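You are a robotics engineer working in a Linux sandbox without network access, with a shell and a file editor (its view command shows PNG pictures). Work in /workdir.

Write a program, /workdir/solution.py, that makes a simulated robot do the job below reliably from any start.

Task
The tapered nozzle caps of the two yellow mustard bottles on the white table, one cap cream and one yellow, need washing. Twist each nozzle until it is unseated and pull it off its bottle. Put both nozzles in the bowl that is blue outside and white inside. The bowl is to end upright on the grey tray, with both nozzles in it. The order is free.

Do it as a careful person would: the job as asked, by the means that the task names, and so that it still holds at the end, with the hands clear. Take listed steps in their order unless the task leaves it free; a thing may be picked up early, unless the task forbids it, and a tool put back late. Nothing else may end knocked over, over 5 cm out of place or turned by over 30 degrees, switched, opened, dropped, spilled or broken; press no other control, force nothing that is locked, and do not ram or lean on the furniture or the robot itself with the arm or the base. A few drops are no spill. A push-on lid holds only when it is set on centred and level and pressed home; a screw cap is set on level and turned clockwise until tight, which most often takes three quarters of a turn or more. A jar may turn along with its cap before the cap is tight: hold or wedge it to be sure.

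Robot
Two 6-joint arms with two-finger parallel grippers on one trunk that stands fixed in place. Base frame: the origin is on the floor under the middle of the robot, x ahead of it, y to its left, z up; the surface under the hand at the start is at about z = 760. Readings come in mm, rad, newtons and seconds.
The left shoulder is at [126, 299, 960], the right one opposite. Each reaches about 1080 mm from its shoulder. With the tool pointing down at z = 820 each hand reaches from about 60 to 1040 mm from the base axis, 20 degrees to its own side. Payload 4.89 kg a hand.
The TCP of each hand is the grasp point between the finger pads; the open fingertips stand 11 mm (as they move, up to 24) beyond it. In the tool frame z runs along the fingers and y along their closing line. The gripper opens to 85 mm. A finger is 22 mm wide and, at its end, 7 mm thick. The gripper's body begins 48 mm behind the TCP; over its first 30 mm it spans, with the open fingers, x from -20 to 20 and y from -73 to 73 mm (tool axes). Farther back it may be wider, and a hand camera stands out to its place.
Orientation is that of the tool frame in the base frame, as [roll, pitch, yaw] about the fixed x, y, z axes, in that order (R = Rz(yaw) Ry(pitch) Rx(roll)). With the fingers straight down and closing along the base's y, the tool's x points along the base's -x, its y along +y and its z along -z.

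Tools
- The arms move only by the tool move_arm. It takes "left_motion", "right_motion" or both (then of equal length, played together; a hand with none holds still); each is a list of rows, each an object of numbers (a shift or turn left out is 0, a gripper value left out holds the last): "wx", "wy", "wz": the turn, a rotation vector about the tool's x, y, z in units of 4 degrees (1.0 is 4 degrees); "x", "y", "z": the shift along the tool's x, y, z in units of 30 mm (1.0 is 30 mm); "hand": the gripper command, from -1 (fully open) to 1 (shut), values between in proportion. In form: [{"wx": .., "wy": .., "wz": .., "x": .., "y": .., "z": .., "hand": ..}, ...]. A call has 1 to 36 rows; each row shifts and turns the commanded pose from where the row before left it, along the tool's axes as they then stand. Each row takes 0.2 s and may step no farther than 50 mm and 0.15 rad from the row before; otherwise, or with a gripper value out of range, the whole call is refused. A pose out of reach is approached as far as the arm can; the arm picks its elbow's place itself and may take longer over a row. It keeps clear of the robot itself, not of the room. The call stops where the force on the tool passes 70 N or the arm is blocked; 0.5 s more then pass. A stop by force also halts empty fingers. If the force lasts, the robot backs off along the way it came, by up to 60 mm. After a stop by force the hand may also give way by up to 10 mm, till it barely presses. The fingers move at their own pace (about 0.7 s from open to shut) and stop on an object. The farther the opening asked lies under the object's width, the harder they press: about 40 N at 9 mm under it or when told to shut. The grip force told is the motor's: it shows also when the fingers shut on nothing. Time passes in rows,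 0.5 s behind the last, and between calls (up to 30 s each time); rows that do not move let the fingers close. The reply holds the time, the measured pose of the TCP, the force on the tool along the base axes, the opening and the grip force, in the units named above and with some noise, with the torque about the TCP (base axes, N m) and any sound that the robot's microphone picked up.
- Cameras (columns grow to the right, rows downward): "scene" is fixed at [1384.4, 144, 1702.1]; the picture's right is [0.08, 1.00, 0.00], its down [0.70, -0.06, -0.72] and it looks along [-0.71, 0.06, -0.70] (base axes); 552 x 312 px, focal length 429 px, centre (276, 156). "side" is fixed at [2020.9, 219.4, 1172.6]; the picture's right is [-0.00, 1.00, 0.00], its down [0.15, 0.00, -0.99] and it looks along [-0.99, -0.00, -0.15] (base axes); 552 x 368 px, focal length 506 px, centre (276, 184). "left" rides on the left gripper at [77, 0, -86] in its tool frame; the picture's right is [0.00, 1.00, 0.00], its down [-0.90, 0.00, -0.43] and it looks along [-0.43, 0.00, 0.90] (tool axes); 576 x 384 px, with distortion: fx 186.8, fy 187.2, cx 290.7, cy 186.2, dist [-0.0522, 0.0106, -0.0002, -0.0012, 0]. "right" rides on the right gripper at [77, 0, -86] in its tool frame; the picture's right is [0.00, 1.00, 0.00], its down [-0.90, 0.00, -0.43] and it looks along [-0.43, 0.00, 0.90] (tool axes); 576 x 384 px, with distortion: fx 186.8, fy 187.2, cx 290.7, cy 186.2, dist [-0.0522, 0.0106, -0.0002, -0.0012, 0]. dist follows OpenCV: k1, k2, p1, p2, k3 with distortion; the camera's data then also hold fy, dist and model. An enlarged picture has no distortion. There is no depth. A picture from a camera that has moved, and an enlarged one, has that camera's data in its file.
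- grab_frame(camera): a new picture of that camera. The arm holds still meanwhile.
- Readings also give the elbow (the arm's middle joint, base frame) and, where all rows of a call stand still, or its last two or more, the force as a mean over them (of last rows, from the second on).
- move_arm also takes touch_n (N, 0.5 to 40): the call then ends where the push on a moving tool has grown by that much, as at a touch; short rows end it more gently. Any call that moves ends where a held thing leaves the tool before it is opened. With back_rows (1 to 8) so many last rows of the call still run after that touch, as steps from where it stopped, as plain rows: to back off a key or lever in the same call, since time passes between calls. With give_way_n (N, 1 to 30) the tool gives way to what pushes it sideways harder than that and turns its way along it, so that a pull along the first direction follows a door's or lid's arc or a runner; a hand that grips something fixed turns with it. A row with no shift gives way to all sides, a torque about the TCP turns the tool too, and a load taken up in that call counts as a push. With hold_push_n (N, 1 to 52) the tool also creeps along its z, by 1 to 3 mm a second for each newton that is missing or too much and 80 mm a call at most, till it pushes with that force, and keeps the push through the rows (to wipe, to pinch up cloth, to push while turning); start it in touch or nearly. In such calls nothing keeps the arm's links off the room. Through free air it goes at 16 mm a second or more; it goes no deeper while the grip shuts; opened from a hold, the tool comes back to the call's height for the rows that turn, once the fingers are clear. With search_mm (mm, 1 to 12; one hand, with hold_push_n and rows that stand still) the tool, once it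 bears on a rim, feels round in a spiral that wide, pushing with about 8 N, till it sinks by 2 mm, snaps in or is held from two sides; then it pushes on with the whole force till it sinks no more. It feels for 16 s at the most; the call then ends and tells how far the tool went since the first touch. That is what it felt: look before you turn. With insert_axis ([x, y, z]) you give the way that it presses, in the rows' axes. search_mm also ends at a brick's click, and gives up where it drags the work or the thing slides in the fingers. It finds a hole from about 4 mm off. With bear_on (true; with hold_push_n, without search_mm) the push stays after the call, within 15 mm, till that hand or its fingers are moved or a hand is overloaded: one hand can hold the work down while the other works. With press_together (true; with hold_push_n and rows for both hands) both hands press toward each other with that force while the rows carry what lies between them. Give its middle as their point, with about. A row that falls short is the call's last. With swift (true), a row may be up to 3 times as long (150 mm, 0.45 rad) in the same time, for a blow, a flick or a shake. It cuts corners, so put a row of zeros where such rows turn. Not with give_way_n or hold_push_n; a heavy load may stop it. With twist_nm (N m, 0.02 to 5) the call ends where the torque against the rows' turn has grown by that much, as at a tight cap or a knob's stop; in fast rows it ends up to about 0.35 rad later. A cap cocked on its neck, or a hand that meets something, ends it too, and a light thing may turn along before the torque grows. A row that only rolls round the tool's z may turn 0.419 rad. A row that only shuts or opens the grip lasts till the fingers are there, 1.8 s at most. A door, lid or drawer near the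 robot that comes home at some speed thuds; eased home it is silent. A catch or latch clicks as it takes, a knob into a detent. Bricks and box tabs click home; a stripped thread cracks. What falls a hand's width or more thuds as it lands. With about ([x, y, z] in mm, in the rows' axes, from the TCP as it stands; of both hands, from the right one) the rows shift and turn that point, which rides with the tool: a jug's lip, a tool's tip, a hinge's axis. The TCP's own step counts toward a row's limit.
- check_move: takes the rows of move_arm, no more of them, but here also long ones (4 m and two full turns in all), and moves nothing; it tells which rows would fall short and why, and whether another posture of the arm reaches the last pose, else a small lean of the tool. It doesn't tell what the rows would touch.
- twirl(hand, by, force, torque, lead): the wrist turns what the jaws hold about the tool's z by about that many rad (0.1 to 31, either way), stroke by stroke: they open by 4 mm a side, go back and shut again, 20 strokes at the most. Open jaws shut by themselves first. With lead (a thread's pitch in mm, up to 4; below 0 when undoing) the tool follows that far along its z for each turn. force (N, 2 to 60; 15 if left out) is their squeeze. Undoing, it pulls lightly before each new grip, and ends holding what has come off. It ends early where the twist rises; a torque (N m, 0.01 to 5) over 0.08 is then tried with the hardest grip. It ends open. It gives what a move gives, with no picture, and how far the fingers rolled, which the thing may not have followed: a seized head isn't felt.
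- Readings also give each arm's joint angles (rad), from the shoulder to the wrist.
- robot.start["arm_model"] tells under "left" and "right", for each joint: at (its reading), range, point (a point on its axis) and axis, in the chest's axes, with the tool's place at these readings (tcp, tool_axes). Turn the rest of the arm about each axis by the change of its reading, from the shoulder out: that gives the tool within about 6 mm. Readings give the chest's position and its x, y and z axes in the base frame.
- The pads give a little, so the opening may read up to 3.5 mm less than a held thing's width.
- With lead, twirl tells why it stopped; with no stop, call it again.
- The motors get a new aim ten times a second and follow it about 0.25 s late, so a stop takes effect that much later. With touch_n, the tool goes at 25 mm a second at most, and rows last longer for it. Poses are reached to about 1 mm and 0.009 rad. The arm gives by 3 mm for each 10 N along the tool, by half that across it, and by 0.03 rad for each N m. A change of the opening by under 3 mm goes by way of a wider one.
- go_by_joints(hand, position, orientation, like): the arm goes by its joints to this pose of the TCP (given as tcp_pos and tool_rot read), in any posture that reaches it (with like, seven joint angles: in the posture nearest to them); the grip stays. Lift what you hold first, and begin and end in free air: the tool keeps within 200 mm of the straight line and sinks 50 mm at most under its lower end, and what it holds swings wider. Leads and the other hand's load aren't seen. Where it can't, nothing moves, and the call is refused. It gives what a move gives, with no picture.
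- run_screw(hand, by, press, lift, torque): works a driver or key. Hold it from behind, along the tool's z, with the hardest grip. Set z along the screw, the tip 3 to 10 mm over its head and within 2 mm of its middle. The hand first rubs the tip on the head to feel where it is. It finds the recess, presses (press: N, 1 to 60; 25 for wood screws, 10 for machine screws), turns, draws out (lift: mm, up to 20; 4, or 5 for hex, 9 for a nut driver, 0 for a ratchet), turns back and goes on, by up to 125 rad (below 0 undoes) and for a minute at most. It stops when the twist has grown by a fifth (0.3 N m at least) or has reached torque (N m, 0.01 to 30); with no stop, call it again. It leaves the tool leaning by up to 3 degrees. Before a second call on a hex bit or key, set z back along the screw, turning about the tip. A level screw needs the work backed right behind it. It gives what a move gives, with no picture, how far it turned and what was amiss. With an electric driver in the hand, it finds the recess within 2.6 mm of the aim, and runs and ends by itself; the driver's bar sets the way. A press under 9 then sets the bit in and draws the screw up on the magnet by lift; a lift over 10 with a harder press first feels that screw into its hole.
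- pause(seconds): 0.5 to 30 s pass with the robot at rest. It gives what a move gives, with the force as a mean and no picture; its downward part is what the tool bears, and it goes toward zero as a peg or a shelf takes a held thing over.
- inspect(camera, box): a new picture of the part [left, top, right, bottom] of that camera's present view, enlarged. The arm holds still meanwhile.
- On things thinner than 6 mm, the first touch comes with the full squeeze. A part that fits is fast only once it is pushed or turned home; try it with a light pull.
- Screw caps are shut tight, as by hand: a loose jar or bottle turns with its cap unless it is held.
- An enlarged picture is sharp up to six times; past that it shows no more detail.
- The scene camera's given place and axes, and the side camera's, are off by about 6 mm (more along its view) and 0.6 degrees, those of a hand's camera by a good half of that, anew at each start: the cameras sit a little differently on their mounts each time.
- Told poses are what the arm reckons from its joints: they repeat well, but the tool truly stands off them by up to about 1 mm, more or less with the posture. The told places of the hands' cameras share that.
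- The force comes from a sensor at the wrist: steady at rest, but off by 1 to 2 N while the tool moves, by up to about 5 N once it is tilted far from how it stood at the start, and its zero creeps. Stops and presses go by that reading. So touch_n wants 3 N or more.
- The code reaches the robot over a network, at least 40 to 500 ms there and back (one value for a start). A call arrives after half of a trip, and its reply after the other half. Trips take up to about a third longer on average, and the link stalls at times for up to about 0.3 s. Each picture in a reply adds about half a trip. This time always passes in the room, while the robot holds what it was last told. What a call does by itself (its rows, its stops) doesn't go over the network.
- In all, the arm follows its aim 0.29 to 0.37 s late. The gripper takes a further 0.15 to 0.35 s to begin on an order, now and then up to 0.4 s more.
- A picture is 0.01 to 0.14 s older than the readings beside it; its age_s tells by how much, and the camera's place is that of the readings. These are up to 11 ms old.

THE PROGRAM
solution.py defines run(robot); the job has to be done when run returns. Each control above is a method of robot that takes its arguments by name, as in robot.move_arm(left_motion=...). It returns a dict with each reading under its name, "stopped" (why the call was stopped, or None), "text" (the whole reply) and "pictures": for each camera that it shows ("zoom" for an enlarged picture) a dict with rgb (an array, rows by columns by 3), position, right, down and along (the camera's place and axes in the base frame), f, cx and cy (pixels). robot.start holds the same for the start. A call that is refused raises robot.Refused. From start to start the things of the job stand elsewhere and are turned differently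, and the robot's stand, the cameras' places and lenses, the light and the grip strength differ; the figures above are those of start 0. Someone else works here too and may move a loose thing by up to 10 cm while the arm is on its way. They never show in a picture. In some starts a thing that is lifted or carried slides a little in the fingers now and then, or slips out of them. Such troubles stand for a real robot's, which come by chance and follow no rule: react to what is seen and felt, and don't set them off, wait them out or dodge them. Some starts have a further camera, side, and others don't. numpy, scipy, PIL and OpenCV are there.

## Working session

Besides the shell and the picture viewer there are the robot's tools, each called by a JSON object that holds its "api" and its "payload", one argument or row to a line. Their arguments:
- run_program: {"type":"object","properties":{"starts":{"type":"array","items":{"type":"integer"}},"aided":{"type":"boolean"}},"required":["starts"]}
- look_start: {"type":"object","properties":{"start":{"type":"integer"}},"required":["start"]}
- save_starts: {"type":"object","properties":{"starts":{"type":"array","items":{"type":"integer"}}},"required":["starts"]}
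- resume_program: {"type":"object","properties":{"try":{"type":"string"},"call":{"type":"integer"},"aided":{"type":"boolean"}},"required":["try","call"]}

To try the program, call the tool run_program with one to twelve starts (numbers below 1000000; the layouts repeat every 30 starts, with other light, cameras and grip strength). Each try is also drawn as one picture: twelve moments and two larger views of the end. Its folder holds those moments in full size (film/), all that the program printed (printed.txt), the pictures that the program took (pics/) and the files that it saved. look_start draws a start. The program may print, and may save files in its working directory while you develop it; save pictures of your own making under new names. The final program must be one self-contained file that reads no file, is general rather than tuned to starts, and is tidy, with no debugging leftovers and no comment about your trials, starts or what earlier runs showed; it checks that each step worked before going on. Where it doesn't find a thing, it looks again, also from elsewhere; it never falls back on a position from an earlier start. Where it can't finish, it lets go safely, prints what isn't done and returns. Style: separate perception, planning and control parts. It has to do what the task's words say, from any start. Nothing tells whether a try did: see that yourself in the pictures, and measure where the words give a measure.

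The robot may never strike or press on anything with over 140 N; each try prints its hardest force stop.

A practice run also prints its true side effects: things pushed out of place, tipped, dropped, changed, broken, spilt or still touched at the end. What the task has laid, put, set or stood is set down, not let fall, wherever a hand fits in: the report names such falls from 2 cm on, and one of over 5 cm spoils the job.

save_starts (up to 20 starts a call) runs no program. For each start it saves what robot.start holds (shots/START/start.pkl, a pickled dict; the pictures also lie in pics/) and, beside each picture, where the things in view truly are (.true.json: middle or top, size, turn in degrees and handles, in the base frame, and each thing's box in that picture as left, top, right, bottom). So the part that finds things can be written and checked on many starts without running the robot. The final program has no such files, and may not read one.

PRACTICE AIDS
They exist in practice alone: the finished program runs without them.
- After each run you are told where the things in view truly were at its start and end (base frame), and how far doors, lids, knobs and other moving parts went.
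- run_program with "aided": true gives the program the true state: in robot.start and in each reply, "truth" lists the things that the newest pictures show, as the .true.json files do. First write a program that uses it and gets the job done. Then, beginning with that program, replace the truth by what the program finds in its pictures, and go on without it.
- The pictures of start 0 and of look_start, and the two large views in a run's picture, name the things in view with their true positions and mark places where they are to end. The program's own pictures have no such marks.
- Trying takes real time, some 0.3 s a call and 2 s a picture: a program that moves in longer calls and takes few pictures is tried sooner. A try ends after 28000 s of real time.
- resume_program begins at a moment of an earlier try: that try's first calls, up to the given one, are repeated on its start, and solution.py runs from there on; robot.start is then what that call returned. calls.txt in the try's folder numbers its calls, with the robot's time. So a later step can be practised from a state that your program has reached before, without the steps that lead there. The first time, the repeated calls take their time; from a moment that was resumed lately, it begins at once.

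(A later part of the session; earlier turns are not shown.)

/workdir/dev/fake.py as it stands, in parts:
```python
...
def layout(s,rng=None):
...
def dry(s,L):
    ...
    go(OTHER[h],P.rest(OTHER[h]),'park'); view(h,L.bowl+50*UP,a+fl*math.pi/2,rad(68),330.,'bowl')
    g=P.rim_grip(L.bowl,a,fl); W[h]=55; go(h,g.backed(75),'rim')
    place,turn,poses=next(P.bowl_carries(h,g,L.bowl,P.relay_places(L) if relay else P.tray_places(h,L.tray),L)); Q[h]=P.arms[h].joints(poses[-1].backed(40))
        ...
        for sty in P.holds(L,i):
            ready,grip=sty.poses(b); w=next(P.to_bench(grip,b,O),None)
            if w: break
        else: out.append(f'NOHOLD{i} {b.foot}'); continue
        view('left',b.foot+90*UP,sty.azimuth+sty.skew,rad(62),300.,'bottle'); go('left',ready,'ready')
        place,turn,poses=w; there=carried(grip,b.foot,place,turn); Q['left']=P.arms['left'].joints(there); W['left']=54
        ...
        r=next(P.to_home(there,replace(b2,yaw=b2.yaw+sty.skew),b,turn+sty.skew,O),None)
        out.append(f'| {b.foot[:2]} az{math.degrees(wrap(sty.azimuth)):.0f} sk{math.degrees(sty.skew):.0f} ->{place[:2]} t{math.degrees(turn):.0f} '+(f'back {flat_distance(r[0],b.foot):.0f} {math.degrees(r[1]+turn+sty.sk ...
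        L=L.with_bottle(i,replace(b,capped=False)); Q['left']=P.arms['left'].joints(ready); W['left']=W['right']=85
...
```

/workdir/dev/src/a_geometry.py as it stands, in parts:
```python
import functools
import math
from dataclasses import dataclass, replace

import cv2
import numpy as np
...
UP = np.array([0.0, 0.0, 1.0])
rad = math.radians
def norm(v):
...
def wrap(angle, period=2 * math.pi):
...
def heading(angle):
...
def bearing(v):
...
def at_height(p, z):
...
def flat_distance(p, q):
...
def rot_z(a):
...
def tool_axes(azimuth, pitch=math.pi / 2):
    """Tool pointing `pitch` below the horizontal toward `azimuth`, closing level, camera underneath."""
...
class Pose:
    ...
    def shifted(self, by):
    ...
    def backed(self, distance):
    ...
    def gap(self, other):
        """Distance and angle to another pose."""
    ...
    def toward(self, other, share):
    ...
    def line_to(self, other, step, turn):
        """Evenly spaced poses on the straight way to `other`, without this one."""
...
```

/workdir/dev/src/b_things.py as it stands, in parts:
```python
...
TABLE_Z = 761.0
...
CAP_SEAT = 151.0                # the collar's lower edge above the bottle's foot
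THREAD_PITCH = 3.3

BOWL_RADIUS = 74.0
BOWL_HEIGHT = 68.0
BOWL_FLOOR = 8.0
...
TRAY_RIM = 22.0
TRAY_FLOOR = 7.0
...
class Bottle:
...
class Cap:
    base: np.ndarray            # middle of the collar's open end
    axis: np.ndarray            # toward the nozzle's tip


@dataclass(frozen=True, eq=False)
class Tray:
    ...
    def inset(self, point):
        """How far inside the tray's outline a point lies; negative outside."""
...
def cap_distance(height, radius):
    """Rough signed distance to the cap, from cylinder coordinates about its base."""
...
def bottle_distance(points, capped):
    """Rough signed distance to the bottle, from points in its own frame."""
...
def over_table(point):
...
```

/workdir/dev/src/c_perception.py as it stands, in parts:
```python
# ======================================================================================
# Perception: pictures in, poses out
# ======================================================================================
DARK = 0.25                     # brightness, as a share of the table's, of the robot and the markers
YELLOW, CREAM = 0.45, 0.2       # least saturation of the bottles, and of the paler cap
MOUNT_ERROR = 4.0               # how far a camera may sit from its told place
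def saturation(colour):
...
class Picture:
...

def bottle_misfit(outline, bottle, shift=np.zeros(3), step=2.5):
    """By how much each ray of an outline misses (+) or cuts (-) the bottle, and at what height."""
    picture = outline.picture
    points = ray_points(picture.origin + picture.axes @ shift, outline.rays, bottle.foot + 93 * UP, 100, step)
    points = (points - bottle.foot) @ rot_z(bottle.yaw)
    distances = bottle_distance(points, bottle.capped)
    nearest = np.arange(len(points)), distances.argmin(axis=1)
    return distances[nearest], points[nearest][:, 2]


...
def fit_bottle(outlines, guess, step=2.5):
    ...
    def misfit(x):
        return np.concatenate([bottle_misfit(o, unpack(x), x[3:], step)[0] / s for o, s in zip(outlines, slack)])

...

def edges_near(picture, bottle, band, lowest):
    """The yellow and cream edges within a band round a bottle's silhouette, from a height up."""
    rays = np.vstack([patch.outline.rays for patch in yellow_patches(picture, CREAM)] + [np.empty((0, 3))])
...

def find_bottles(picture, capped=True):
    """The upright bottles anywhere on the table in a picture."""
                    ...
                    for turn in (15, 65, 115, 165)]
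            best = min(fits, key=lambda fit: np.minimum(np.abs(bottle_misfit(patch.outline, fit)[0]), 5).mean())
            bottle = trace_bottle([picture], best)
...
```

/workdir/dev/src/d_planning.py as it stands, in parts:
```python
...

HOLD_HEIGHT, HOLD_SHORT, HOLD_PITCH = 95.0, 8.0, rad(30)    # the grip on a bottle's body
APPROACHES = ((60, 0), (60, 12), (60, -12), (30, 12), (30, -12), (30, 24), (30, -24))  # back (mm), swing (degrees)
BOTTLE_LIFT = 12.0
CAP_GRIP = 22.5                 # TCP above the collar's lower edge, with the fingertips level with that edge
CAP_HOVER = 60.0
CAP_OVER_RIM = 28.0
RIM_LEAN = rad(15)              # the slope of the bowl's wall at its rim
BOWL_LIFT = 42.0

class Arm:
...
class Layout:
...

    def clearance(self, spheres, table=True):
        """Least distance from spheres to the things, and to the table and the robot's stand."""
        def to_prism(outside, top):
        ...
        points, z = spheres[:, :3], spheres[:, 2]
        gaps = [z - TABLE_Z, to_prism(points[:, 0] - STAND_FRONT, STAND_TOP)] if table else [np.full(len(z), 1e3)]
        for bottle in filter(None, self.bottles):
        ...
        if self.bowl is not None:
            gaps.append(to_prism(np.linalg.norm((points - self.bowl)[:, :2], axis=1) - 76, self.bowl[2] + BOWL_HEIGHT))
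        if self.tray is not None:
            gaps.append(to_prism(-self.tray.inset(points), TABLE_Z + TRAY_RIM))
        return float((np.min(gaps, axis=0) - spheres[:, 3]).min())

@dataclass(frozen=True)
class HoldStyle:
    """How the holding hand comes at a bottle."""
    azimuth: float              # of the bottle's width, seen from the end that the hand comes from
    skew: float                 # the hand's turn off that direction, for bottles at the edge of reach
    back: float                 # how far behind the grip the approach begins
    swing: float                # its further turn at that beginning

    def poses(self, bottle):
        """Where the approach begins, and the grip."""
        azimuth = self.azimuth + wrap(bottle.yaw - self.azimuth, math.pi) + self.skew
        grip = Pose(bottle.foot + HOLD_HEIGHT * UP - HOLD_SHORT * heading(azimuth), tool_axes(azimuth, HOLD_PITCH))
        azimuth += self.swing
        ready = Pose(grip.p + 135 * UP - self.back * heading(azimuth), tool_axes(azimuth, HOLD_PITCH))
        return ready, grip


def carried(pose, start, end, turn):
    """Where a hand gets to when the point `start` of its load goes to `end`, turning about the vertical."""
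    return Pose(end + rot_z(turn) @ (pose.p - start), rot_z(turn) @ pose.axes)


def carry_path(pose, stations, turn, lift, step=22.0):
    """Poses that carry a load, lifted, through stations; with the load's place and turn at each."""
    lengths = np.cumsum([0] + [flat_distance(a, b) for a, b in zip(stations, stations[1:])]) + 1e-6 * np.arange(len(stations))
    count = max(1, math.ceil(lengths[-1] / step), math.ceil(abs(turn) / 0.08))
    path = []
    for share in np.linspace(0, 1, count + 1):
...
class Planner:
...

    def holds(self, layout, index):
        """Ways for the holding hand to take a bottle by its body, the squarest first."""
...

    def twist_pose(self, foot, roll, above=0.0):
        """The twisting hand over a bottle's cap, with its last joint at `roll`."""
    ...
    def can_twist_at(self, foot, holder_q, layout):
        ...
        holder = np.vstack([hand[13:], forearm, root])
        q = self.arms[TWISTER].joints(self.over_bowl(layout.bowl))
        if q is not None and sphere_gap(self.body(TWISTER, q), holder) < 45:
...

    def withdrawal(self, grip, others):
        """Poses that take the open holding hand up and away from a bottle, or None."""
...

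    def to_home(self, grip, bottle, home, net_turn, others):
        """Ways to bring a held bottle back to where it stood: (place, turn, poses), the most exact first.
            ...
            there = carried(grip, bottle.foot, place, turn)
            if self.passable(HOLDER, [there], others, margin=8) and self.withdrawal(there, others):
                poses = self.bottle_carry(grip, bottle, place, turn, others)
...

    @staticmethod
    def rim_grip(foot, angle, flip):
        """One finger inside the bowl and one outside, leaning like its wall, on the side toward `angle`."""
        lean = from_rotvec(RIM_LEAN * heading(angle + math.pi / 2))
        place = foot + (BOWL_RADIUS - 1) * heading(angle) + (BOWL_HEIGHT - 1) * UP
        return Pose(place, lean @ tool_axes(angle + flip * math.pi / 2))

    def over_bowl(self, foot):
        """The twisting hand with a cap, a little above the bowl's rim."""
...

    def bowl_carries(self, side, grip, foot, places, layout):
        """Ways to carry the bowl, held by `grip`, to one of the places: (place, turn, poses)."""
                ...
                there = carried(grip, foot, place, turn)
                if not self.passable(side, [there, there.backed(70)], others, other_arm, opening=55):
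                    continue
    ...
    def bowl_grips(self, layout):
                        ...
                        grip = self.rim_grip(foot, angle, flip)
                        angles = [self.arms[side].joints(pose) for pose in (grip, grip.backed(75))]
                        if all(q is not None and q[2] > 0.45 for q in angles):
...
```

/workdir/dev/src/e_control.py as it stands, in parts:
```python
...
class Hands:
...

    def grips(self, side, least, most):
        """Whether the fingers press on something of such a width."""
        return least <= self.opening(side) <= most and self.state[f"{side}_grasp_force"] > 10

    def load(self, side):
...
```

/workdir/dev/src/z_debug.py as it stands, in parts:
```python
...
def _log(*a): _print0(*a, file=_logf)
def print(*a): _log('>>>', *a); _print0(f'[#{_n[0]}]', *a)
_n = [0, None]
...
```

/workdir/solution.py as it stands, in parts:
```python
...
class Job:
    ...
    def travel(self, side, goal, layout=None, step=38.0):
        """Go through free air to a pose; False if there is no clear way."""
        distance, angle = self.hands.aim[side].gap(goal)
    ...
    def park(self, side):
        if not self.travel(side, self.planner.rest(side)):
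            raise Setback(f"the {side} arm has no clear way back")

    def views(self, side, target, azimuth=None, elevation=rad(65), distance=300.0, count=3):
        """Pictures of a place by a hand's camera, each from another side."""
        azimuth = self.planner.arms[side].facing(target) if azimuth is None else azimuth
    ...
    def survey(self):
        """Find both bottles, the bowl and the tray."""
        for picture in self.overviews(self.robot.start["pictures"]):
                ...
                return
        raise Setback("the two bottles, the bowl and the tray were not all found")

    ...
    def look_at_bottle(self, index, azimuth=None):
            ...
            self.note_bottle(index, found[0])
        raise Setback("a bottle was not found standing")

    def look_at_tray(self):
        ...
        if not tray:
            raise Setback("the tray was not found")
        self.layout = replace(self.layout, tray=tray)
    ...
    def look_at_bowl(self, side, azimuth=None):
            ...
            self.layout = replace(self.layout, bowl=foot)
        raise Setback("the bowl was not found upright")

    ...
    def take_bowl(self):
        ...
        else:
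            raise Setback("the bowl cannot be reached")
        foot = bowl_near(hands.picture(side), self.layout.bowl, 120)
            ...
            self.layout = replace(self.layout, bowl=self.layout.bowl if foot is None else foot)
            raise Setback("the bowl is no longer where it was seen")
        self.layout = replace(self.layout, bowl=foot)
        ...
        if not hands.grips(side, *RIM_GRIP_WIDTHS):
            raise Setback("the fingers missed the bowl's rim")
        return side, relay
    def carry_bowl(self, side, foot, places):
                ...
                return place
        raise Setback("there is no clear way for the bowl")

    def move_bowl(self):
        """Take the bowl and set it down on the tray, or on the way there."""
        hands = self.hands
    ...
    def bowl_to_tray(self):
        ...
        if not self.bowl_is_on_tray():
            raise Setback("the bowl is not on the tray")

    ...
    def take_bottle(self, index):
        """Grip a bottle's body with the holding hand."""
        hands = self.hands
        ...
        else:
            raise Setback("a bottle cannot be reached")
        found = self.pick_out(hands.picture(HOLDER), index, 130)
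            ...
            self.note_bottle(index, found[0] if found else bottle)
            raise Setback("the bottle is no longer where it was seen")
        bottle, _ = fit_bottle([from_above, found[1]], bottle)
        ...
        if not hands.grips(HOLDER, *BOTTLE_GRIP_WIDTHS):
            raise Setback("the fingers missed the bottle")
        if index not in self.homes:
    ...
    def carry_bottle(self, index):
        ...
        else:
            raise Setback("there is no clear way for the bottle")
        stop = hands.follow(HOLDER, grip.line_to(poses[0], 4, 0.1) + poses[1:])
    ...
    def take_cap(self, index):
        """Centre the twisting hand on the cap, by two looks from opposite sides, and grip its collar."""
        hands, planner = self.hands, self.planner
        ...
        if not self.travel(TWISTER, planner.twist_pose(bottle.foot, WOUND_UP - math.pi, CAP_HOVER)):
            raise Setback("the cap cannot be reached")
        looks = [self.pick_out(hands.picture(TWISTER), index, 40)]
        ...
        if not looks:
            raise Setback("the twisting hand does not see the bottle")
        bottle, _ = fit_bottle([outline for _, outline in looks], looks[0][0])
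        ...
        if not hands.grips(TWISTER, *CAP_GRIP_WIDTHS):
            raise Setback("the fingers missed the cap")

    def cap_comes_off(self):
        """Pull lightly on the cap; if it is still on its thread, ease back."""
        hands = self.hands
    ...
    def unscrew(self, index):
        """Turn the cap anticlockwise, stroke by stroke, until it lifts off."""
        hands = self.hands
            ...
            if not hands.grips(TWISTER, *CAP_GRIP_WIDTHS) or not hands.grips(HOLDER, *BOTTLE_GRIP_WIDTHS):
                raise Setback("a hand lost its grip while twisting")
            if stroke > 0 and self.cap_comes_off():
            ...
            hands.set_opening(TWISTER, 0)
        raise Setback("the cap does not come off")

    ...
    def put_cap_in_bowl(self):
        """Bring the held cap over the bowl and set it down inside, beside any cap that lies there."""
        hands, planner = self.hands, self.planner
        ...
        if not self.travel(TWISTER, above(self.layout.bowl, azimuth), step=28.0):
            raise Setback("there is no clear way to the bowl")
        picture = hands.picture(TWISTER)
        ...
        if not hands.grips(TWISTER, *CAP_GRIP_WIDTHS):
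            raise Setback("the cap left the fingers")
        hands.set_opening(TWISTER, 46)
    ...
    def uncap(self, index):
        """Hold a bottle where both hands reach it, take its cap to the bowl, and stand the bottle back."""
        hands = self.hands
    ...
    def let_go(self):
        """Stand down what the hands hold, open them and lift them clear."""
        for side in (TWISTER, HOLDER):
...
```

View /tmp/t.png

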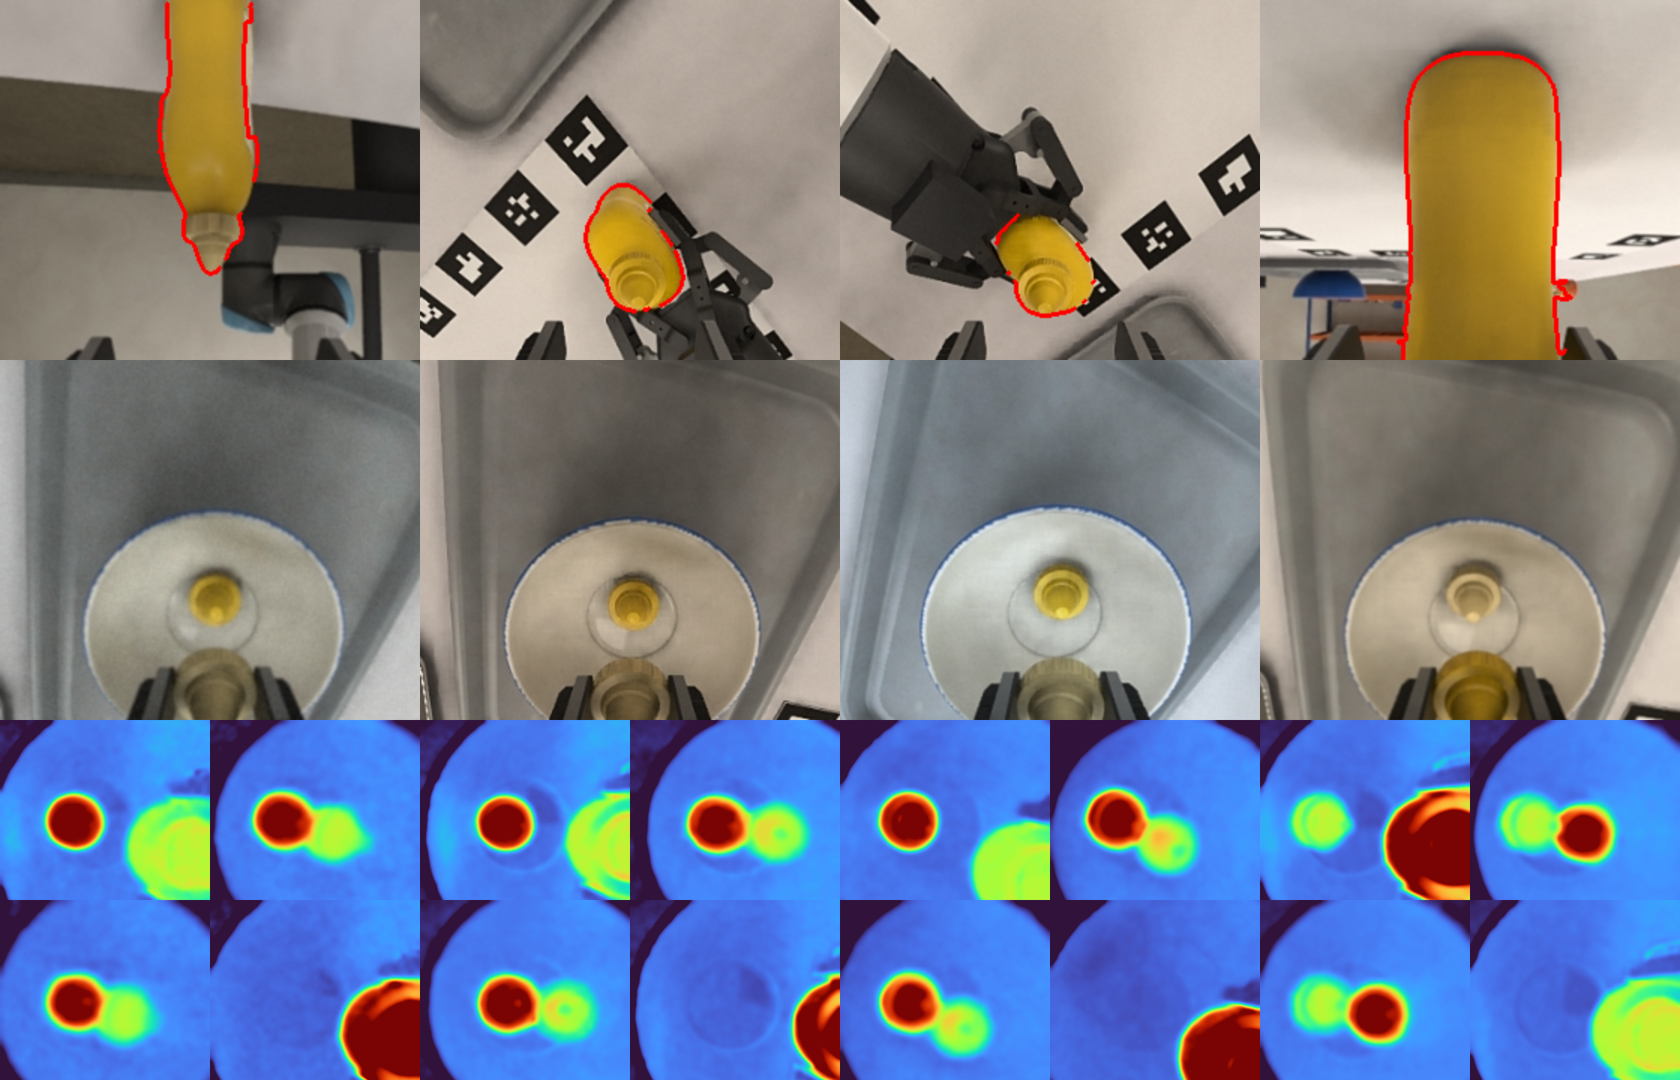

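```bash
cd /workdir; export OMP_NUM_THREADS=1 OPENBLAS_NUM_THREADS=1
python3 - <<'E'
def edit(p):
    global s,path
    path=p; s=open(p).read()
def rep(a,b):
    global s
    assert s.count(a)==1,(a,s.count(a)); s=s.replace(a,b)
def between(a,b,new):
    global s
    i=s.index(a); j=s.index(b,i); s=s[:i]+new+s[j:]
def save(): open(path,'w').write(s)

edit('dev/src/c_perception.py')
rep('''def bottle_misfit(outline, bottle, shift=np.zeros(3), step=2.5):
    """By how much each ray of an outline misses (+) or cuts (-) the bottle, and at what height."""
    picture = outline.picture
    points = ray_points(picture.origin + picture.axes @ shift, outline.rays, bottle.foot + 93 * UP, 100, step)
    points = (points - bottle.foot) @ rot_z(bottle.yaw)
    distances = bottle_distance(points, bottle.capped)
    nearest = np.arange(len(points)), distances.argmin(axis=1)
    return distances[nearest], points[nearest][:, 2]
''','''def bottle_misfit(outline, bottle, shift=np.zeros(3), step=2.5):
    """By how much each ray of an outline misses (+) or cuts (-) the bottle."""
    picture = outline.picture
    points = ray_points(picture.origin + picture.axes @ shift, outline.rays, bottle.foot + 93 * UP, 100, step)
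    return bottle_distance((points - bottle.foot) @ rot_z(bottle.yaw), bottle.capped).min(axis=1)
''')
rep("x[3:], step)[0] / s","x[3:], step) / s")
rep("bottle_misfit(patch.outline, fit)[0])","bottle_misfit(patch.outline, fit))")
between('def edges_near','def find_bottles','''def edges_near(picture, bottle, band):
    """The yellow and cream edges within a band round a bottle's silhouette."""
    rays = np.vstack([patch.outline.rays for patch in yellow_patches(picture, CREAM)] + [np.empty((0, 3))])
    rays = rays[np.linalg.norm(np.cross(rays, bottle.foot + 93 * UP - picture.origin), axis=1) < 120]
    return Outline(picture, rays[np.abs(bottle_misfit(Outline(picture, rays), bottle)) < band])


def trace_bottle(pictures, bottle):
    """Refit a bottle to the edges near its expected silhouette in one camera's pictures.

    Returns None if the pictures don't bear it out.
    """
    for band in (14.0, 8.0):
        outlines = [edges_near(picture, bottle, band) for picture in pictures]
        lengths = [len(o.rays) * o.picture.grain(bottle.foot + 93 * UP) for o in outlines]
        if min(lengths) < 50 or sum(lengths) < 130:
            return None
        bottle, quality = fit_bottle(outlines, bottle)
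    return bottle if quality > 0.5 and max(bottle_coverage(picture, bottle) for picture in pictures) > 0.45 else None


''')
s+='''

def caps_in(picture, foot):
    """Where the yellow and the cream cap lie in a bowl seen from above, as offsets from its middle."""
    def disk(radius):
        return cv2.getStructuringElement(cv2.MORPH_ELLIPSE, (2 * radius + 1,) * 2)

    points, colour, seen = picture.top_view(foot + 24 * UP, 62, 1.0)
    offsets = points - foot - 24 * UP
    inside = seen & (np.linalg.norm(offsets, axis=2) < 60) & (colour.max(axis=2) > DARK)
    if not inside.any():
        return []
    tint = saturation(cv2.GaussianBlur(colour, (0, 0), 1.5)) * inside
    yellow = cv2.morphologyEx((tint > 0.56).astype(np.uint8), cv2.MORPH_OPEN, disk(6))
    cream = (tint > np.median(tint[inside]) + 0.11) & (cv2.dilate(yellow, disk(6)) == 0)
    cream = cv2.morphologyEx(cream.astype(np.uint8), cv2.MORPH_OPEN, disk(6))
    return [offsets[mask > 0].mean(axis=0) for mask in (yellow, cream) if mask.sum() > 220]


def cap_patches(picture):
    """Yellow or cream patches of a cap's size, each with its place on the table."""
    for patch in yellow_patches(picture, CREAM):
        spot = picture.on_level(patch.pixel, TABLE_Z + 16)[0]
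        if over_table(spot):
            sight = spot - picture.origin
            area = patch.area * picture.grain(spot) ** 2 * (sight @ picture.axes[:, 2]) / norm(sight)
            extent = np.linalg.norm(np.cross(patch.outline.rays, sight), axis=1).max()
            around = picture.colours_at([spot + 45 * heading(angle) - 14 * UP for angle in np.arange(16) * math.pi / 8])
            if 380 < area < 2200 and extent < 38 and np.sum((saturation(around) < 0.15) & (around.max(axis=1) > 0.4)) > 4:
                yield patch, spot


def cap_misfit(outline, cap, shift):
    """By how much each ray of an outline misses (+) or cuts (-) a loose cap."""
    picture = outline.picture
    points = ray_points(picture.origin + picture.axes @ shift, outline.rays, cap.base + 12 * cap.axis, 27, 1.0) - cap.base
    return cap_distance(points @ cap.axis, np.linalg.norm(np.cross(points, cap.axis), axis=2)).min(axis=1)


def fit_cap(outlines, spot, floor):
    """Fit a cap at rest on a level floor to outlines from one camera; None if they show something else."""
    outlines = [outline.thinned(50) for outline in outlines]

    def unpack(x, rest):
        tilt, height = rest
        return Cap(at_height(x[:2], floor + height), math.cos(tilt) * heading(x[2] / 20) + math.sin(tilt) * UP, floor)

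    def misfit(x, rest):
        return np.concatenate([cap_misfit(outline, unpack(x, rest), x[3:]) for outline in outlines])

    def residuals(x, rest):
        return np.concatenate([softened(misfit(x, rest), 2.0), x[3:] / MOUNT_ERROR])

    seeds = [(CAP_RESTS[0], 0.0)] + [(rest, turn) for rest in CAP_RESTS[1:] for turn in np.arange(6) * math.pi / 3]
    fits = [(least_squares(residuals, [spot[0], spot[1], 20 * turn, 0, 0, 0], args=(rest,), max_nfev=15, ftol=1e-3), rest)
            for rest, turn in seeds]
    best, rest = min(fits, key=lambda fit: fit[0].cost)
    return unpack(best.x, rest) if np.mean(np.abs(misfit(best.x, rest)) < 3) > 0.7 else None
'''
save()

edit('dev/src/b_things.py')
rep('''THREAD_PITCH = 3.3
''','''THREAD_PITCH = 3.3
# How a loose cap can rest, as (slope of its axis, height of its base): upright, on its collar, on collar and tip.
CAP_RESTS = ((rad(90), 0.0), (0.0, 18.5), (rad(-32), 21.5))
''')
rep('''    axis: np.ndarray            # toward the nozzle's tip
''','''    axis: np.ndarray            # toward the nozzle's tip
    floor: float                # height of what it lies on
''')
save()

edit('dev/src/d_planning.py')
rep("95.0, 8.0, rad(30)","95.0, 10.0, rad(30)")
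between("APPROACHES = ","BOTTLE_LIFT","")
rep('''RIM_LEAN = rad(15)              # the slope of the bowl's wall at its rim
BOWL_LIFT = 42.0''','''RIM_DEPTH, RIM_LEAN = 10.0, rad(19)     # the grip on the bowl: TCP below the rim, and the wall's slope there
RIM_APPROACH = 85.0
BOWL_LIFT = 44.0''')
rep('''    def clearance(self, spheres, table=True):
        """Least distance from spheres to the things, and to the table and the robot's stand."""''','''    def floor(self, point):
        """Height of the surface under a point."""
        return TABLE_Z + TRAY_FLOOR * (self.tray is not None and self.tray.inset(point) > 0)

    def clearance(self, spheres, table=True):
        """Least distance from spheres to the things, and to the table and the robot's stand."""''')
rep("gaps = [z - TABLE_Z, ","gaps = [z - TABLE_Z - TRAY_FLOOR, ")
rep('''            gaps.append(to_prism(np.linalg.norm((points - self.bowl)[:, :2], axis=1) - 76, self.bowl[2] + BOWL_HEIGHT))
''','''            rim = self.bowl[2] + BOWL_HEIGHT
            outside = np.hypot(np.linalg.norm((points - self.bowl)[:, :2], axis=1), np.minimum(z - rim, 0))
            gaps.append(to_prism(outside - BOWL_RADIUS - 3, rim))
''')
rep("to_prism(-self.tray.inset(points), TABLE_Z + TRAY_RIM)","to_prism(np.abs(self.tray.inset(points) - 10) - 10, TABLE_Z + TRAY_RIM)")
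between("@dataclass(frozen=True)\nclass HoldStyle","def carried",'''@dataclass(frozen=True)
class HoldStyle:
    """How the holding hand grips a bottle: from one end of its width, with a finger on each flat side."""
    end: float                  # the direction of that width, as the hand points
    skew: float                 # the hand's turn off that direction, for bottles at the edge of reach

    def grip(self, bottle):
        azimuth = self.end + wrap(bottle.yaw - self.end, math.pi) + self.skew
        return Pose(bottle.foot + HOLD_HEIGHT * UP - HOLD_SHORT * heading(azimuth), tool_axes(azimuth, HOLD_PITCH))


def approaches(grip):
    """Ways to a grip on a bottle, each by a pose above it and a nearer one; first down behind it, then slanting."""
    for back, swing in ((60, 0), (60, 12), (60, -12), (30, 12), (30, -12), (30, 24), (30, -24)):
        azimuth = bearing(grip.axes[:, 2]) + rad(swing)
        ready = Pose(grip.p + 135 * UP - back * heading(azimuth), tool_axes(azimuth, HOLD_PITCH))
        if not swing:
            yield ready, ready.shifted(-100 * UP)
        yield ready, ready.toward(grip, 0.4)


def riding(point, before, after):
    """Where a point of a hand's load gets to as the hand goes from one pose to another."""
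    return after.p + after.axes @ before.axes.T @ (point - before.p)


''')
between("    def holds(self","    def twist_pose",'''    def approach(self, grip, others, margin=MARGIN):
        """The two poses by which the open holding hand comes to a grip on a bottle or leaves it; or None."""
        if not self.passable(HOLDER, [grip], others, margin=margin):
            return None
        for ready, poised in approaches(grip):
            way = [ready] + ready.line_to(poised, 30, 0.1) + poised.line_to(grip, 30, 0.1)
            if self.passable(HOLDER, way, others, margin=margin):
                return ready, poised
        return None

    def holds(self, layout, index):
        """Ways for the holding hand to take a bottle by its body, the squarest first."""
        bottle, others = layout.bottles[index], layout.with_bottle(index, None)
        ends = sorted((bottle.yaw, bottle.yaw + math.pi), key=lambda end: abs(wrap(end + rad(75))))
        for skew in (0, 5, -5, 10, -10, 15, -15, 20, -20, 25, -25):
            for end in ends:
                style = HoldStyle(end, rad(skew))
                if self.arms[HOLDER].joints(style.grip(bottle), 0.06) is not None and self.approach(style.grip(bottle), others):
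                    yield style

''')
rep("self.over_bowl(layout.bowl))","self.over_bowl(TWISTER, layout.bowl))")
rep('''            if others.clearance(bottle_spheres(Bottle(place, bottle.yaw + turn)), False) > 45 and \\
''','''            if others.tray.inset(place) < 0 and \\
                    others.clearance(bottle_spheres(Bottle(place, bottle.yaw + turn)), False) > 45 and \\
''')
between("    def withdrawal","    def to_home","")
rep("if self.passable(HOLDER, [there], others, margin=8) and self.withdrawal(there, others):","if self.approach(there, others, margin=8):")
rep("place = foot + (BOWL_RADIUS - 1) * heading(angle) + (BOWL_HEIGHT - 1) * UP","place = foot + (BOWL_RADIUS - 3) * heading(angle) + (BOWL_HEIGHT - RIM_DEPTH) * UP")
between("    def over_bowl","    def bowl_carries","")
rep("[there, there.backed(70)]","[there, there.backed(RIM_APPROACH)]")
rep("(grip, grip.backed(75))","(grip, grip.backed(RIM_APPROACH))")
s+='''
    # ---- loose caps

    def over_bowl(self, side, place, azimuth=None):
        """A hand with a cap, a little above the rim of a bowl that stands at `place`."""
        azimuth = self.arms[side].facing(place) if azimuth is None else azimuth
        return Pose(place + (BOWL_HEIGHT + CAP_GRIP + CAP_OVER_RIM) * UP, tool_axes(azimuth))

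    def cap_berth(self, side, foot, caps):
        """The pose above the bowl from which a cap goes down beside those that lie there, leaving room for the next."""
        facing = self.arms[side].facing(foot)
        if not caps:
            return self.over_bowl(side, foot - 20 * heading(facing))
        away = bearing(-caps[0]) if norm(caps[0]) > 6 else facing
        return self.over_bowl(side, foot + max(41 - norm(caps[0]), 12) * heading(away), facing + wrap(away - facing, math.pi))

    def cap_grips(self, side, cap, layout):
        """Grips across the collar of a loose cap, those with the most room first."""
        arm, options = self.arms[side], []
        facing = arm.facing(cap.base)
        azimuths = facing + np.radians(np.arange(0, 360, 20)) if cap.axis[2] > 0.9 else bearing(cap.axis) + np.array([0, math.pi])
        for azimuth in azimuths:
            for lean in np.radians([0, 20, -20, 40, -40]):
                tips = at_height(cap.base + 6 * cap.axis, cap.floor + 4 + 11 * abs(math.sin(lean)))
                grip = Pose(tips + 11 * math.sin(lean) * heading(azimuth), tool_axes(azimuth, math.pi / 2 - lean)).backed(CAP_GRIP)
                angles = [arm.joints(grip.backed(back), 0.06) for back in (0, 35, CAP_HOVER + 10)]
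                if all(q is not None for q in angles):
                    room = min(layout.clearance(np.vstack(arm.spheres(q, LOOSE_CAP_OPENING)[:2]), False) for q in angles)
                    if room > -5:
                        options.append((8 * abs(lean) + 0.5 * abs(wrap(azimuth - facing)) - min(room, 15), len(options), grip))
        return [grip for _, _, grip in sorted(options)]
'''
rep("CAP_OVER_RIM = 28.0\n","CAP_OVER_RIM = 28.0\nLOOSE_CAP_OPENING = 54.0\n")
save()

edit('dev/src/e_control.py')
rep('''    def grips(self, side, least, most):
        """Whether the fingers press on something of such a width."""
        return least <= self.opening(side) <= most and self.state[f"{side}_grasp_force"] > 10
''','''    def grips(self, side, least=0.8, most=FULL_OPENING):
        """Whether the fingers press on something of such a width."""
        return least <= self.opening(side) <= most and self.state[f"{side}_grasp_force"] > 10

    def force(self, side):
        return np.array(self.state[f"{side}_force"], float)
''')
save()
E
cat > dev/src/f_job.py <<'E'


# ======================================================================================
# The job
# ======================================================================================

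BOTTLE_GRIP_WIDTHS = (46.0, 72.0)
CAP_GRIP_WIDTHS = (32.0, 42.0)
RIM_GRIP_WIDTHS = (2.0, 20.0)
WOUND_UP = 2.85                 # the twisting wrist's angle at the start of a stroke
CLEAR_HEIGHT = 985.0            # of the TCP, above everything on the table
TRIES = 9                       # for each step


def batches(items, size):
    return [items[first:first + size] for first in range(0, len(items), size)]


class Job:
    """Looks at how things stand, does the next open step, and looks again."""

    def __init__(self, robot):
        self.robot = robot
        self.hands = Hands(robot)
        self.planner = Planner(robot.start, self.hands.joints, self.hands.opening)
        self.layout = Layout()
        self.homes = {}             # where each bottle stood when it was first taken
        self.net_turns = {}         # and how far it has been turned since
        self.bottles_done = set()   # seen open and back in place
        self.bowl_on_tray = False
        self.caps_in_bowl = []      # as last seen, from the bowl's middle
        self.cap_last_held = None
        self.unladen = 0.0          # the holding hand's upward force reading without a bottle
        self.tries = collections.Counter()
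        self.repeats = 0            # how often the present step has been tried before

    # ---- moving and looking

    def travel(self, side, goal, step=38.0):
        """Go through free air to a pose; False if there is no clear way."""
        distance, angle = self.hands.aim[side].gap(goal)
        if distance < 0.5 and angle < 0.005:
            return True
        for route in islice(self.planner.routes(side, goal, self.layout, step), 4):
            if self.hands.reaches(side, route):
                self.hands.go(side, route)
                self.hands.correct(side)
                return True
        return False

    def park(self, *sides):
        for side in sides:
            if not self.travel(side, self.planner.rest(side)):
                raise Setback(f"the {side} arm has no clear way back")

    def views(self, side, target, azimuth=None, elevation=rad(65), distance=300.0, count=3):
        """Pictures of a place by a hand's camera, each from another side."""
        azimuth = self.planner.arms[side].facing(target) if azimuth is None else azimuth
        poses = self.planner.viewpoints(side, target, azimuth, elevation, distance)
        return islice((self.hands.picture(side) for pose in poses if self.travel(side, pose)), count)

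    def overviews(self):
        """Pictures of the whole table: by the fixed cameras, then by the free hands from several places."""
        free = [side for side in OTHER if not self.hands.grips(side, *BOTTLE_GRIP_WIDTHS)]
        for side in free:
            self.travel(side, self.planner.rest(side))
        yield from (self.hands.picture(camera) for camera in ("scene", "side") if camera in self.robot.start["pictures"])
        for side, x, y in ((TWISTER, 600, -250), (TWISTER, 750, 50), (HOLDER, 600, 550), (HOLDER, 850, 300), (TWISTER, 900, -300)):
            if side in free:
                yield from self.views(side, np.array([x, y, TABLE_Z]), elevation=rad(55), distance=520.0, count=1)
                self.travel(side, self.planner.rest(side))

    def survey(self):
        """Find both bottles, the bowl and the tray."""
        at_start = (Picture(self.robot.start["pictures"][camera]) for camera in ("scene", *OTHER))
        for picture in chain(at_start, self.overviews()):
            bottles, bowl, tray = self.layout.bottles, self.layout.bowl, self.layout.tray
            for bottle in find_bottles(picture):
                if len(bottles) < 2 and all(flat_distance(bottle.foot, known.foot) > 90 for known in bottles):
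                    bottles += (bottle,)
            self.layout = Layout(bottles, find_bowl(picture) if bowl is None else bowl, tray or find_tray(picture))
            if len(bottles) == 2 and self.layout.bowl is not None and self.layout.tray:
                return
        raise Setback("the two bottles, the bowl and the tray were not all found")

    def pick_out(self, picture, index, within):
        """One particular bottle in a picture, or None."""
        known, other = self.layout.bottles[index], self.layout.bottles[1 - index]
        found = [bottle for bottle in find_bottles(picture, known.capped) if flat_distance(bottle.foot, known.foot) < within
                 and flat_distance(bottle.foot, other.foot) > min(110, flat_distance(bottle.foot, known.foot))]
        return min(found, key=lambda bottle: flat_distance(bottle.foot, known.foot), default=None)

    def note_bottle(self, index, bottle):
        if index in self.net_turns:
            self.net_turns[index] += wrap(bottle.yaw - self.layout.bottles[index].yaw, math.pi)
        self.layout = self.layout.with_bottle(index, bottle)

    def glance_at_bottles(self, *indices):
        """Note, by the scene camera, if these bottles have been moved."""
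        picture = self.hands.picture("scene")
        for index in indices:
            known, seen = self.layout.bottles[index], self.pick_out(picture, index, 150)
            if seen and flat_distance(seen.foot, known.foot) > 38:
                self.note_bottle(index, replace(known, foot=seen.foot))

    def look_at_bottle(self, index, azimuth=None):
        """Measure a bottle from above with the holding hand's camera, and see whether it is open."""
        for _ in range(2):
            for picture in self.views(HOLDER, self.layout.bottles[index].foot + 90 * UP, azimuth, rad(62)):
                seen = self.pick_out(picture, index, 170)
                if seen:
                    self.note_bottle(index, replace(seen, capped=neck_darkness(picture, seen) < (0.14 if seen.capped else 0.06)))
                    return picture
            seen = next(filter(None, (self.pick_out(picture, index, 600) for picture in self.overviews())), None)
            if not seen:
                break
            self.note_bottle(index, seen)
        raise Setback("a bottle was not found standing")

    def look_at_bowl(self, side, azimuth=None):
        """Measure the bowl from above with a hand's camera."""
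        for _ in range(2):
            for picture in self.views(side, self.layout.bowl + 50 * UP, azimuth, rad(68), 330.0):
                foot = bowl_near(picture, self.layout.bowl, 150)
                if foot is not None:
                    self.layout = replace(self.layout, bowl=at_height(foot, self.layout.floor(foot)))
                    return picture
            foot = next((foot for foot in map(find_bowl, self.overviews()) if foot is not None), None)
            if foot is None:
                break
            self.layout = replace(self.layout, bowl=foot)
        raise Setback("the bowl was not found upright")

    def look_at_tray(self):
        """Measure the tray from above; returns the picture, and the bowl's foot if it shows there."""
        for _ in range(4):
            middle, tray = self.layout.tray.middle, None
            for picture in self.views(TWISTER, middle, 0.0, rad(78), 440.0):
                bowl = bowl_near(picture, middle + TRAY_FLOOR * UP, 230)
                tray = find_tray(picture, middle, 150, bowl)
                if tray and flat_distance(tray.middle, middle) < 70:
                    self.layout = replace(self.layout, tray=tray)
                    return picture, bowl
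                if tray:
                    break
            tray = tray or next(filter(None, (find_tray(p, bowl=self.layout.bowl) for p in self.overviews())), None)
            if not tray:
                break
            self.layout = replace(self.layout, tray=tray)
        raise Setback("the tray was not found")

    def leeway(self, distance):
        """How far apart two measurements of a resting thing may lie; more if the step keeps failing."""
        return distance * (1 + self.repeats / 3)

    # ---- the bowl

    def confirm_bowl(self, side, tolerance):
        """Check from near by that the bowl is still where it was seen."""
        foot = bowl_near(self.hands.picture(side), self.layout.bowl, 120)
        if foot is None:
            raise Setback("the bowl is not seen from near by")
        shift = flat_distance(foot, self.layout.bowl)
        self.layout = replace(self.layout, bowl=foot)
        if shift > self.leeway(tolerance):
            raise Setback("the bowl is no longer where it was seen")

    def take_bowl(self):
        """Grip the bowl's rim; returns the hand, and whether it can only bring the bowl part of the way."""
        hands, planner = self.hands, self.planner
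        plan = next(planner.bowl_grips(self.layout), None)
        side = plan[0] if plan else min(OTHER, key=lambda s: flat_distance(planner.arms[s].base, self.layout.bowl))
        self.park(OTHER[side])
        self.look_at_bowl(side, plan and plan[1] + plan[2] * math.pi / 2)
        for side, angle, flip, relay in islice(planner.bowl_grips(self.layout), 5):
            self.park(OTHER[side])
            hands.set_opening(side, 55)
            if self.travel(side, planner.rim_grip(self.layout.bowl, angle, flip).backed(RIM_APPROACH)):
                break
        else:
            raise Setback("the bowl cannot be reached")
        self.confirm_bowl(side, 14)
        hands.go(side, hands.line(side, planner.rim_grip(self.layout.bowl, angle, flip).backed(45), 14))
        self.confirm_bowl(side, 7)
        hands.go(side, hands.line(side, planner.rim_grip(self.layout.bowl, angle, flip), 5), touch_n=6)
        hands.set_opening(side, 0)
        if not hands.grips(side, *RIM_GRIP_WIDTHS):
            raise Setback("the fingers missed the bowl's rim")
        return side, relay

    def carry_bowl(self, side, grip, foot, places):
        """Lift the bowl, held by `grip` where it stands at `foot`, and carry it to over one of the places."""
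        hands = self.hands
        for _, _, poses in islice(self.planner.bowl_carries(side, grip, foot, places, self.layout), 5):
            if hands.reaches(side, poses):
                break
        else:
            raise Setback("there is no clear way for the bowl")
        width, raised = hands.opening(side), 0.0
        for stage in batches(hands.line(side, poses[0], 8), 3) + batches(poses[1:], 2):
            stop = hands.follow(side, [pose.shifted(raised * UP) for pose in stage])
            self.layout = replace(self.layout, bowl=at_height(riding(foot, grip, hands.aim[side]), foot[2]))
            if stop or not hands.grips(side):
                raise Setback(f"the bowl was not carried on: {stop or 'it left the fingers'}")
            if abs(hands.opening(side) - width) > 1.5 and not raised:
                if abs(self.layout.tray.inset(self.layout.bowl)) > BOWL_RADIUS and self.repeats < 4:
                    raise Setback("the bowl slid in the fingers")
                raised = 25.0       # not to be set down here: keep it clear of the tray's rim
                hands.go(side, hands.shift(side, raised * UP, 10))

    def move_bowl(self):
        """Take the bowl and set it down on the tray, or on the way there."""
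        hands, planner = self.hands, self.planner
        self.glance_at_bottles(0, 1)
        side, relay = self.take_bowl()
        grip, foot = hands.aim[side], self.layout.bowl
        self.carry_bowl(side, grip, foot, planner.relay_places(self.layout) if relay else planner.tray_places(side, self.layout.tray))
        if not relay:
            tray = find_tray(hands.picture(side), self.layout.tray.middle, 130, self.layout.bowl + BOWL_LIFT * UP)
            if tray and tray.inset(self.layout.bowl) < BOWL_RADIUS + 5:
                self.layout = replace(self.layout, tray=tray)
                here = Pose(at_height(hands.aim[side].p, grip.p[2]), hands.aim[side].axes)
                self.carry_bowl(side, here, self.layout.bowl, planner.tray_places(side, tray))
        floor = self.layout.floor(self.layout.bowl)
        hands.set_down(side, hands.aim[side].p[2] - grip.p[2] + foot[2] - floor, gently=30.0)
        self.layout = replace(self.layout, bowl=at_height(self.layout.bowl, floor))
        hands.set_opening(side, 40)
        hands.go(side, hands.line(side, hands.aim[side].backed(RIM_APPROACH), 15))
        if side == HOLDER:
            self.park(HOLDER)

    # ---- the bottles

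    def onward(self, index, grip):
        """Ways to carry a bottle on from a grip: to where both hands reach it while it has its cap, else home."""
        bottle, others = self.layout.bottles[index], self.layout.with_bottle(index, None)
        if bottle.capped:
            return self.planner.to_bench(grip, bottle, others)
        return self.planner.to_home(grip, bottle, self.homes.get(index, bottle), self.net_turns.get(index, 0.0), others)

    def holds(self, index):
        for style in self.planner.holds(self.layout, index):
            if next(self.onward(index, style.grip(self.layout.bottles[index])), None):
                yield style

    def confirm_bottle(self, bottle, tolerance):
        """Check from near by that a bottle is still where it was seen; returns the picture, and the bottle in it."""
        picture = self.hands.picture(HOLDER)
        seen = trace_bottle([picture], bottle)
        if flat_distance(seen.foot, bottle.foot) > self.leeway(tolerance) if seen else bottle_coverage(picture, bottle) < 0.8:
            raise Setback("the bottle is no longer where it was seen")
        return picture, seen or bottle

    def take_bottle(self, index):
        """Grip a bottle's body with the holding hand."""
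        hands = self.hands
        self.park(TWISTER)
        hands.set_opening(HOLDER, FULL_OPENING)
        self.glance_at_bottles(0, 1)
        style = next(self.holds(index), None)
        from_above = self.look_at_bottle(index, style and style.end + style.skew)
        bottle = self.layout.bottles[index]
        for style in islice(self.holds(index), 5):
            ready, poised = self.planner.approach(style.grip(bottle), self.layout.with_bottle(index, None))
            if self.travel(HOLDER, ready) and hands.reaches(HOLDER, [poised, style.grip(bottle)]):
                break
        else:
            raise Setback("a bottle cannot be reached")
        _, seen = self.confirm_bottle(bottle, 15)
        hands.go(HOLDER, hands.line(HOLDER, poised, 17))
        from_behind, seen = self.confirm_bottle(seen, 9)
        bottle = trace_bottle([from_above, from_behind], bottle) or bottle
        self.note_bottle(index, bottle)
        hands.go(HOLDER, hands.line(HOLDER, style.grip(bottle), 5), touch_n=6)
        self.confirm_bottle(bottle, 18)
        self.unladen = hands.load(HOLDER)[2]
        hands.set_opening(HOLDER, 0)
        if not hands.grips(HOLDER, *BOTTLE_GRIP_WIDTHS):
            raise Setback("the fingers missed the bottle")
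        if index not in self.homes:
            self.homes[index], self.net_turns[index] = bottle, 0.0

    def carry_bottle(self, index):
        """Carry the held bottle on, low over the table, and stand it down; returns whether it kept its place in the hand."""
        hands, grip = self.hands, self.hands.aim[HOLDER]
        bottle = self.layout.bottles[index]
        for place, turn, poses in islice(self.onward(index, grip), 8):
            if not poses or (flat_distance(place, bottle.foot) < 8 and abs(turn) < 0.1 and not bottle.capped):
                return True
            if hands.reaches(HOLDER, poses):
                break
        else:
            raise Setback("there is no clear way for the bottle")
        for stage in [grip.line_to(poses[0], 4, 0.1)] + batches(poses[1:], 6):
            before, bottle = hands.aim[HOLDER], self.layout.bottles[index]
            stop = hands.follow(HOLDER, stage)
            after = hands.aim[HOLDER]
            turned = wrap(bearing(after.axes[:, 2]) - bearing(before.axes[:, 2]))
            self.note_bottle(index, replace(bottle, foot=at_height(riding(bottle.foot, before, after), TABLE_Z), yaw=bottle.yaw + turned))
            if stop or not hands.grips(HOLDER, *BOTTLE_GRIP_WIDTHS):
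                raise Setback(f"the bottle was not carried on: {stop or 'it left the fingers'}")
            if self.repeats < 4 and hands.force(HOLDER)[2] > self.unladen - 2 and hands.load(HOLDER)[2] > self.unladen - 2:
                raise Setback("the bottle slid in the fingers")
        return hands.set_down(HOLDER, BOTTLE_LIFT) > BOTTLE_LIFT - 7

    def release_bottle(self, others):
        """Open the holding hand and take it away, clear of the other things."""
        hands = self.hands
        hands.set_opening(HOLDER, FULL_OPENING)
        grip = hands.aim[HOLDER]
        way = self.planner.approach(grip, others, margin=6)
        if way:
            hands.go(HOLDER, grip.line_to(way[1], 14, 0.1) + way[1].line_to(way[0], 25, 0.1))
        else:
            hands.go(HOLDER, hands.shift(HOLDER, (CLEAR_HEIGHT + 10 - grip.p[2]) * UP, 15))

    def take_cap(self, index):
        """Centre the twisting hand on the cap, by two looks from opposite sides, and grip its collar."""
        hands, planner = self.hands, self.planner
        held = self.layout.bottles[index]
        hands.set_opening(TWISTER, 62)
        if not self.travel(TWISTER, planner.twist_pose(held.foot, WOUND_UP - math.pi, CAP_HOVER)):
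            raise Setback("the cap cannot be reached")
        first = hands.picture(TWISTER)
        hands.roll(TWISTER, math.pi)
        second = hands.picture(TWISTER)
        bottle = trace_bottle([first, second], held) or trace_bottle([first], held) or trace_bottle([second], held)
        if not bottle:
            raise Setback("the twisting hand does not see the bottle")
        self.note_bottle(index, bottle)
        hands.go(TWISTER, [planner.twist_pose(bottle.foot, WOUND_UP, CAP_HOVER - 20)])
        hands.go(TWISTER, hands.shift(TWISTER, (20 - CAP_HOVER) * UP, 5), touch_n=6)
        hands.set_opening(TWISTER, 0)
        if not hands.grips(TWISTER, *CAP_GRIP_WIDTHS):
            raise Setback("the fingers missed the cap")

    def cap_comes_off(self):
        """Pull lightly on the cap; if it is still on its thread, ease back."""
        hands = self.hands
        seated, before = hands.aim[TWISTER], hands.load(TWISTER)
        stop = hands.follow(TWISTER, hands.shift(TWISTER, 10 * UP, 1.5), touch_n=7)
        if not stop and hands.load(TWISTER)[2] > before[2] - 3:
            stop = hands.follow(TWISTER, hands.shift(TWISTER, 20 * UP, 4), touch_n=5)
            if not stop:
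                return True
        if not hands.grips(TWISTER, *CAP_GRIP_WIDTHS):
            raise Setback("the cap left the fingers")
        hands.go(TWISTER, hands.line(TWISTER, seated, 3))
        return False

    def unscrew(self, index):
        """Turn the cap anticlockwise, stroke by stroke, until it lifts off."""
        hands = self.hands
        for stroke, angle in enumerate([5.3] + [3.4] * 6):
            start = hands.aim[TWISTER]
            turns = np.linspace(0, angle, math.ceil(angle / ROW_TURN) + 1)[1:]
            rise = THREAD_PITCH / (2 * math.pi) * (1.0 if stroke < 2 else 0.3)
            hands.go(TWISTER, [Pose(start.p + turn * rise * UP, rot_z(turn) @ start.axes) for turn in turns])
            if not hands.grips(TWISTER, *CAP_GRIP_WIDTHS) or not hands.grips(HOLDER, *BOTTLE_GRIP_WIDTHS):
                raise Setback("a hand lost its grip while twisting")
            if stroke > 0 and self.cap_comes_off():
                self.note_bottle(index, replace(self.layout.bottles[index], capped=False))
                return
            hands.set_opening(TWISTER, 50)
            hands.roll(TWISTER, angle)
            hands.set_opening(TWISTER, 0)
        raise Setback("the cap does not come off")

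    def uncap(self, index):
        """Hold a bottle where both hands reach it, take its cap to the bowl, and stand the bottle back."""
        self.take_bottle(index)
        if self.layout.bottles[index].capped:
            if not self.carry_bottle(index):
                raise Setback("the bottle slid in the fingers")
            self.take_cap(index)
            self.unscrew(index)
            self.put_cap_in_bowl(TWISTER)
            self.park(TWISTER)
            self.glance_at_bottles(1 - index)
        self.carry_bottle(index)
        self.release_bottle(self.layout.with_bottle(index, None))

    # ---- loose caps

    def put_cap_in_bowl(self, side):
        """Bring the held cap over the bowl and set it down inside, beside any cap that lies there."""
        hands, planner = self.hands, self.planner
        for _ in range(6):
            believed = self.layout.bowl
            if not self.travel(side, planner.over_bowl(side, believed), step=28.0):
                raise Setback("there is no clear way to the bowl")
            if not hands.grips(side):
                raise Setback("the cap left the fingers")
            foot = bowl_near(hands.picture(side), believed, 130)
            if foot is None:
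                self.look_at_bowl(side)
                continue
            self.layout = replace(self.layout, bowl=foot)
            if flat_distance(foot, believed) < 10:
                break
        else:
            raise Setback("the bowl is not seen under the hand")
        hands.go(side, hands.line(side, planner.cap_berth(side, foot, self.caps_in_bowl), 20))
        hands.set_down(side, BOWL_HEIGHT + CAP_OVER_RIM - BOWL_FLOOR, gently=26.0, spare=6.0)
        hands.set_opening(side, hands.opening(side) + 10)
        hands.go(side, hands.shift(side, 110 * UP, 15))

    def measure_cap(self, side, spot):
        """Look at a spot from two sides; returns the cap that lies there, or None."""
        outlines, facing = [], self.planner.arms[side].facing(spot)
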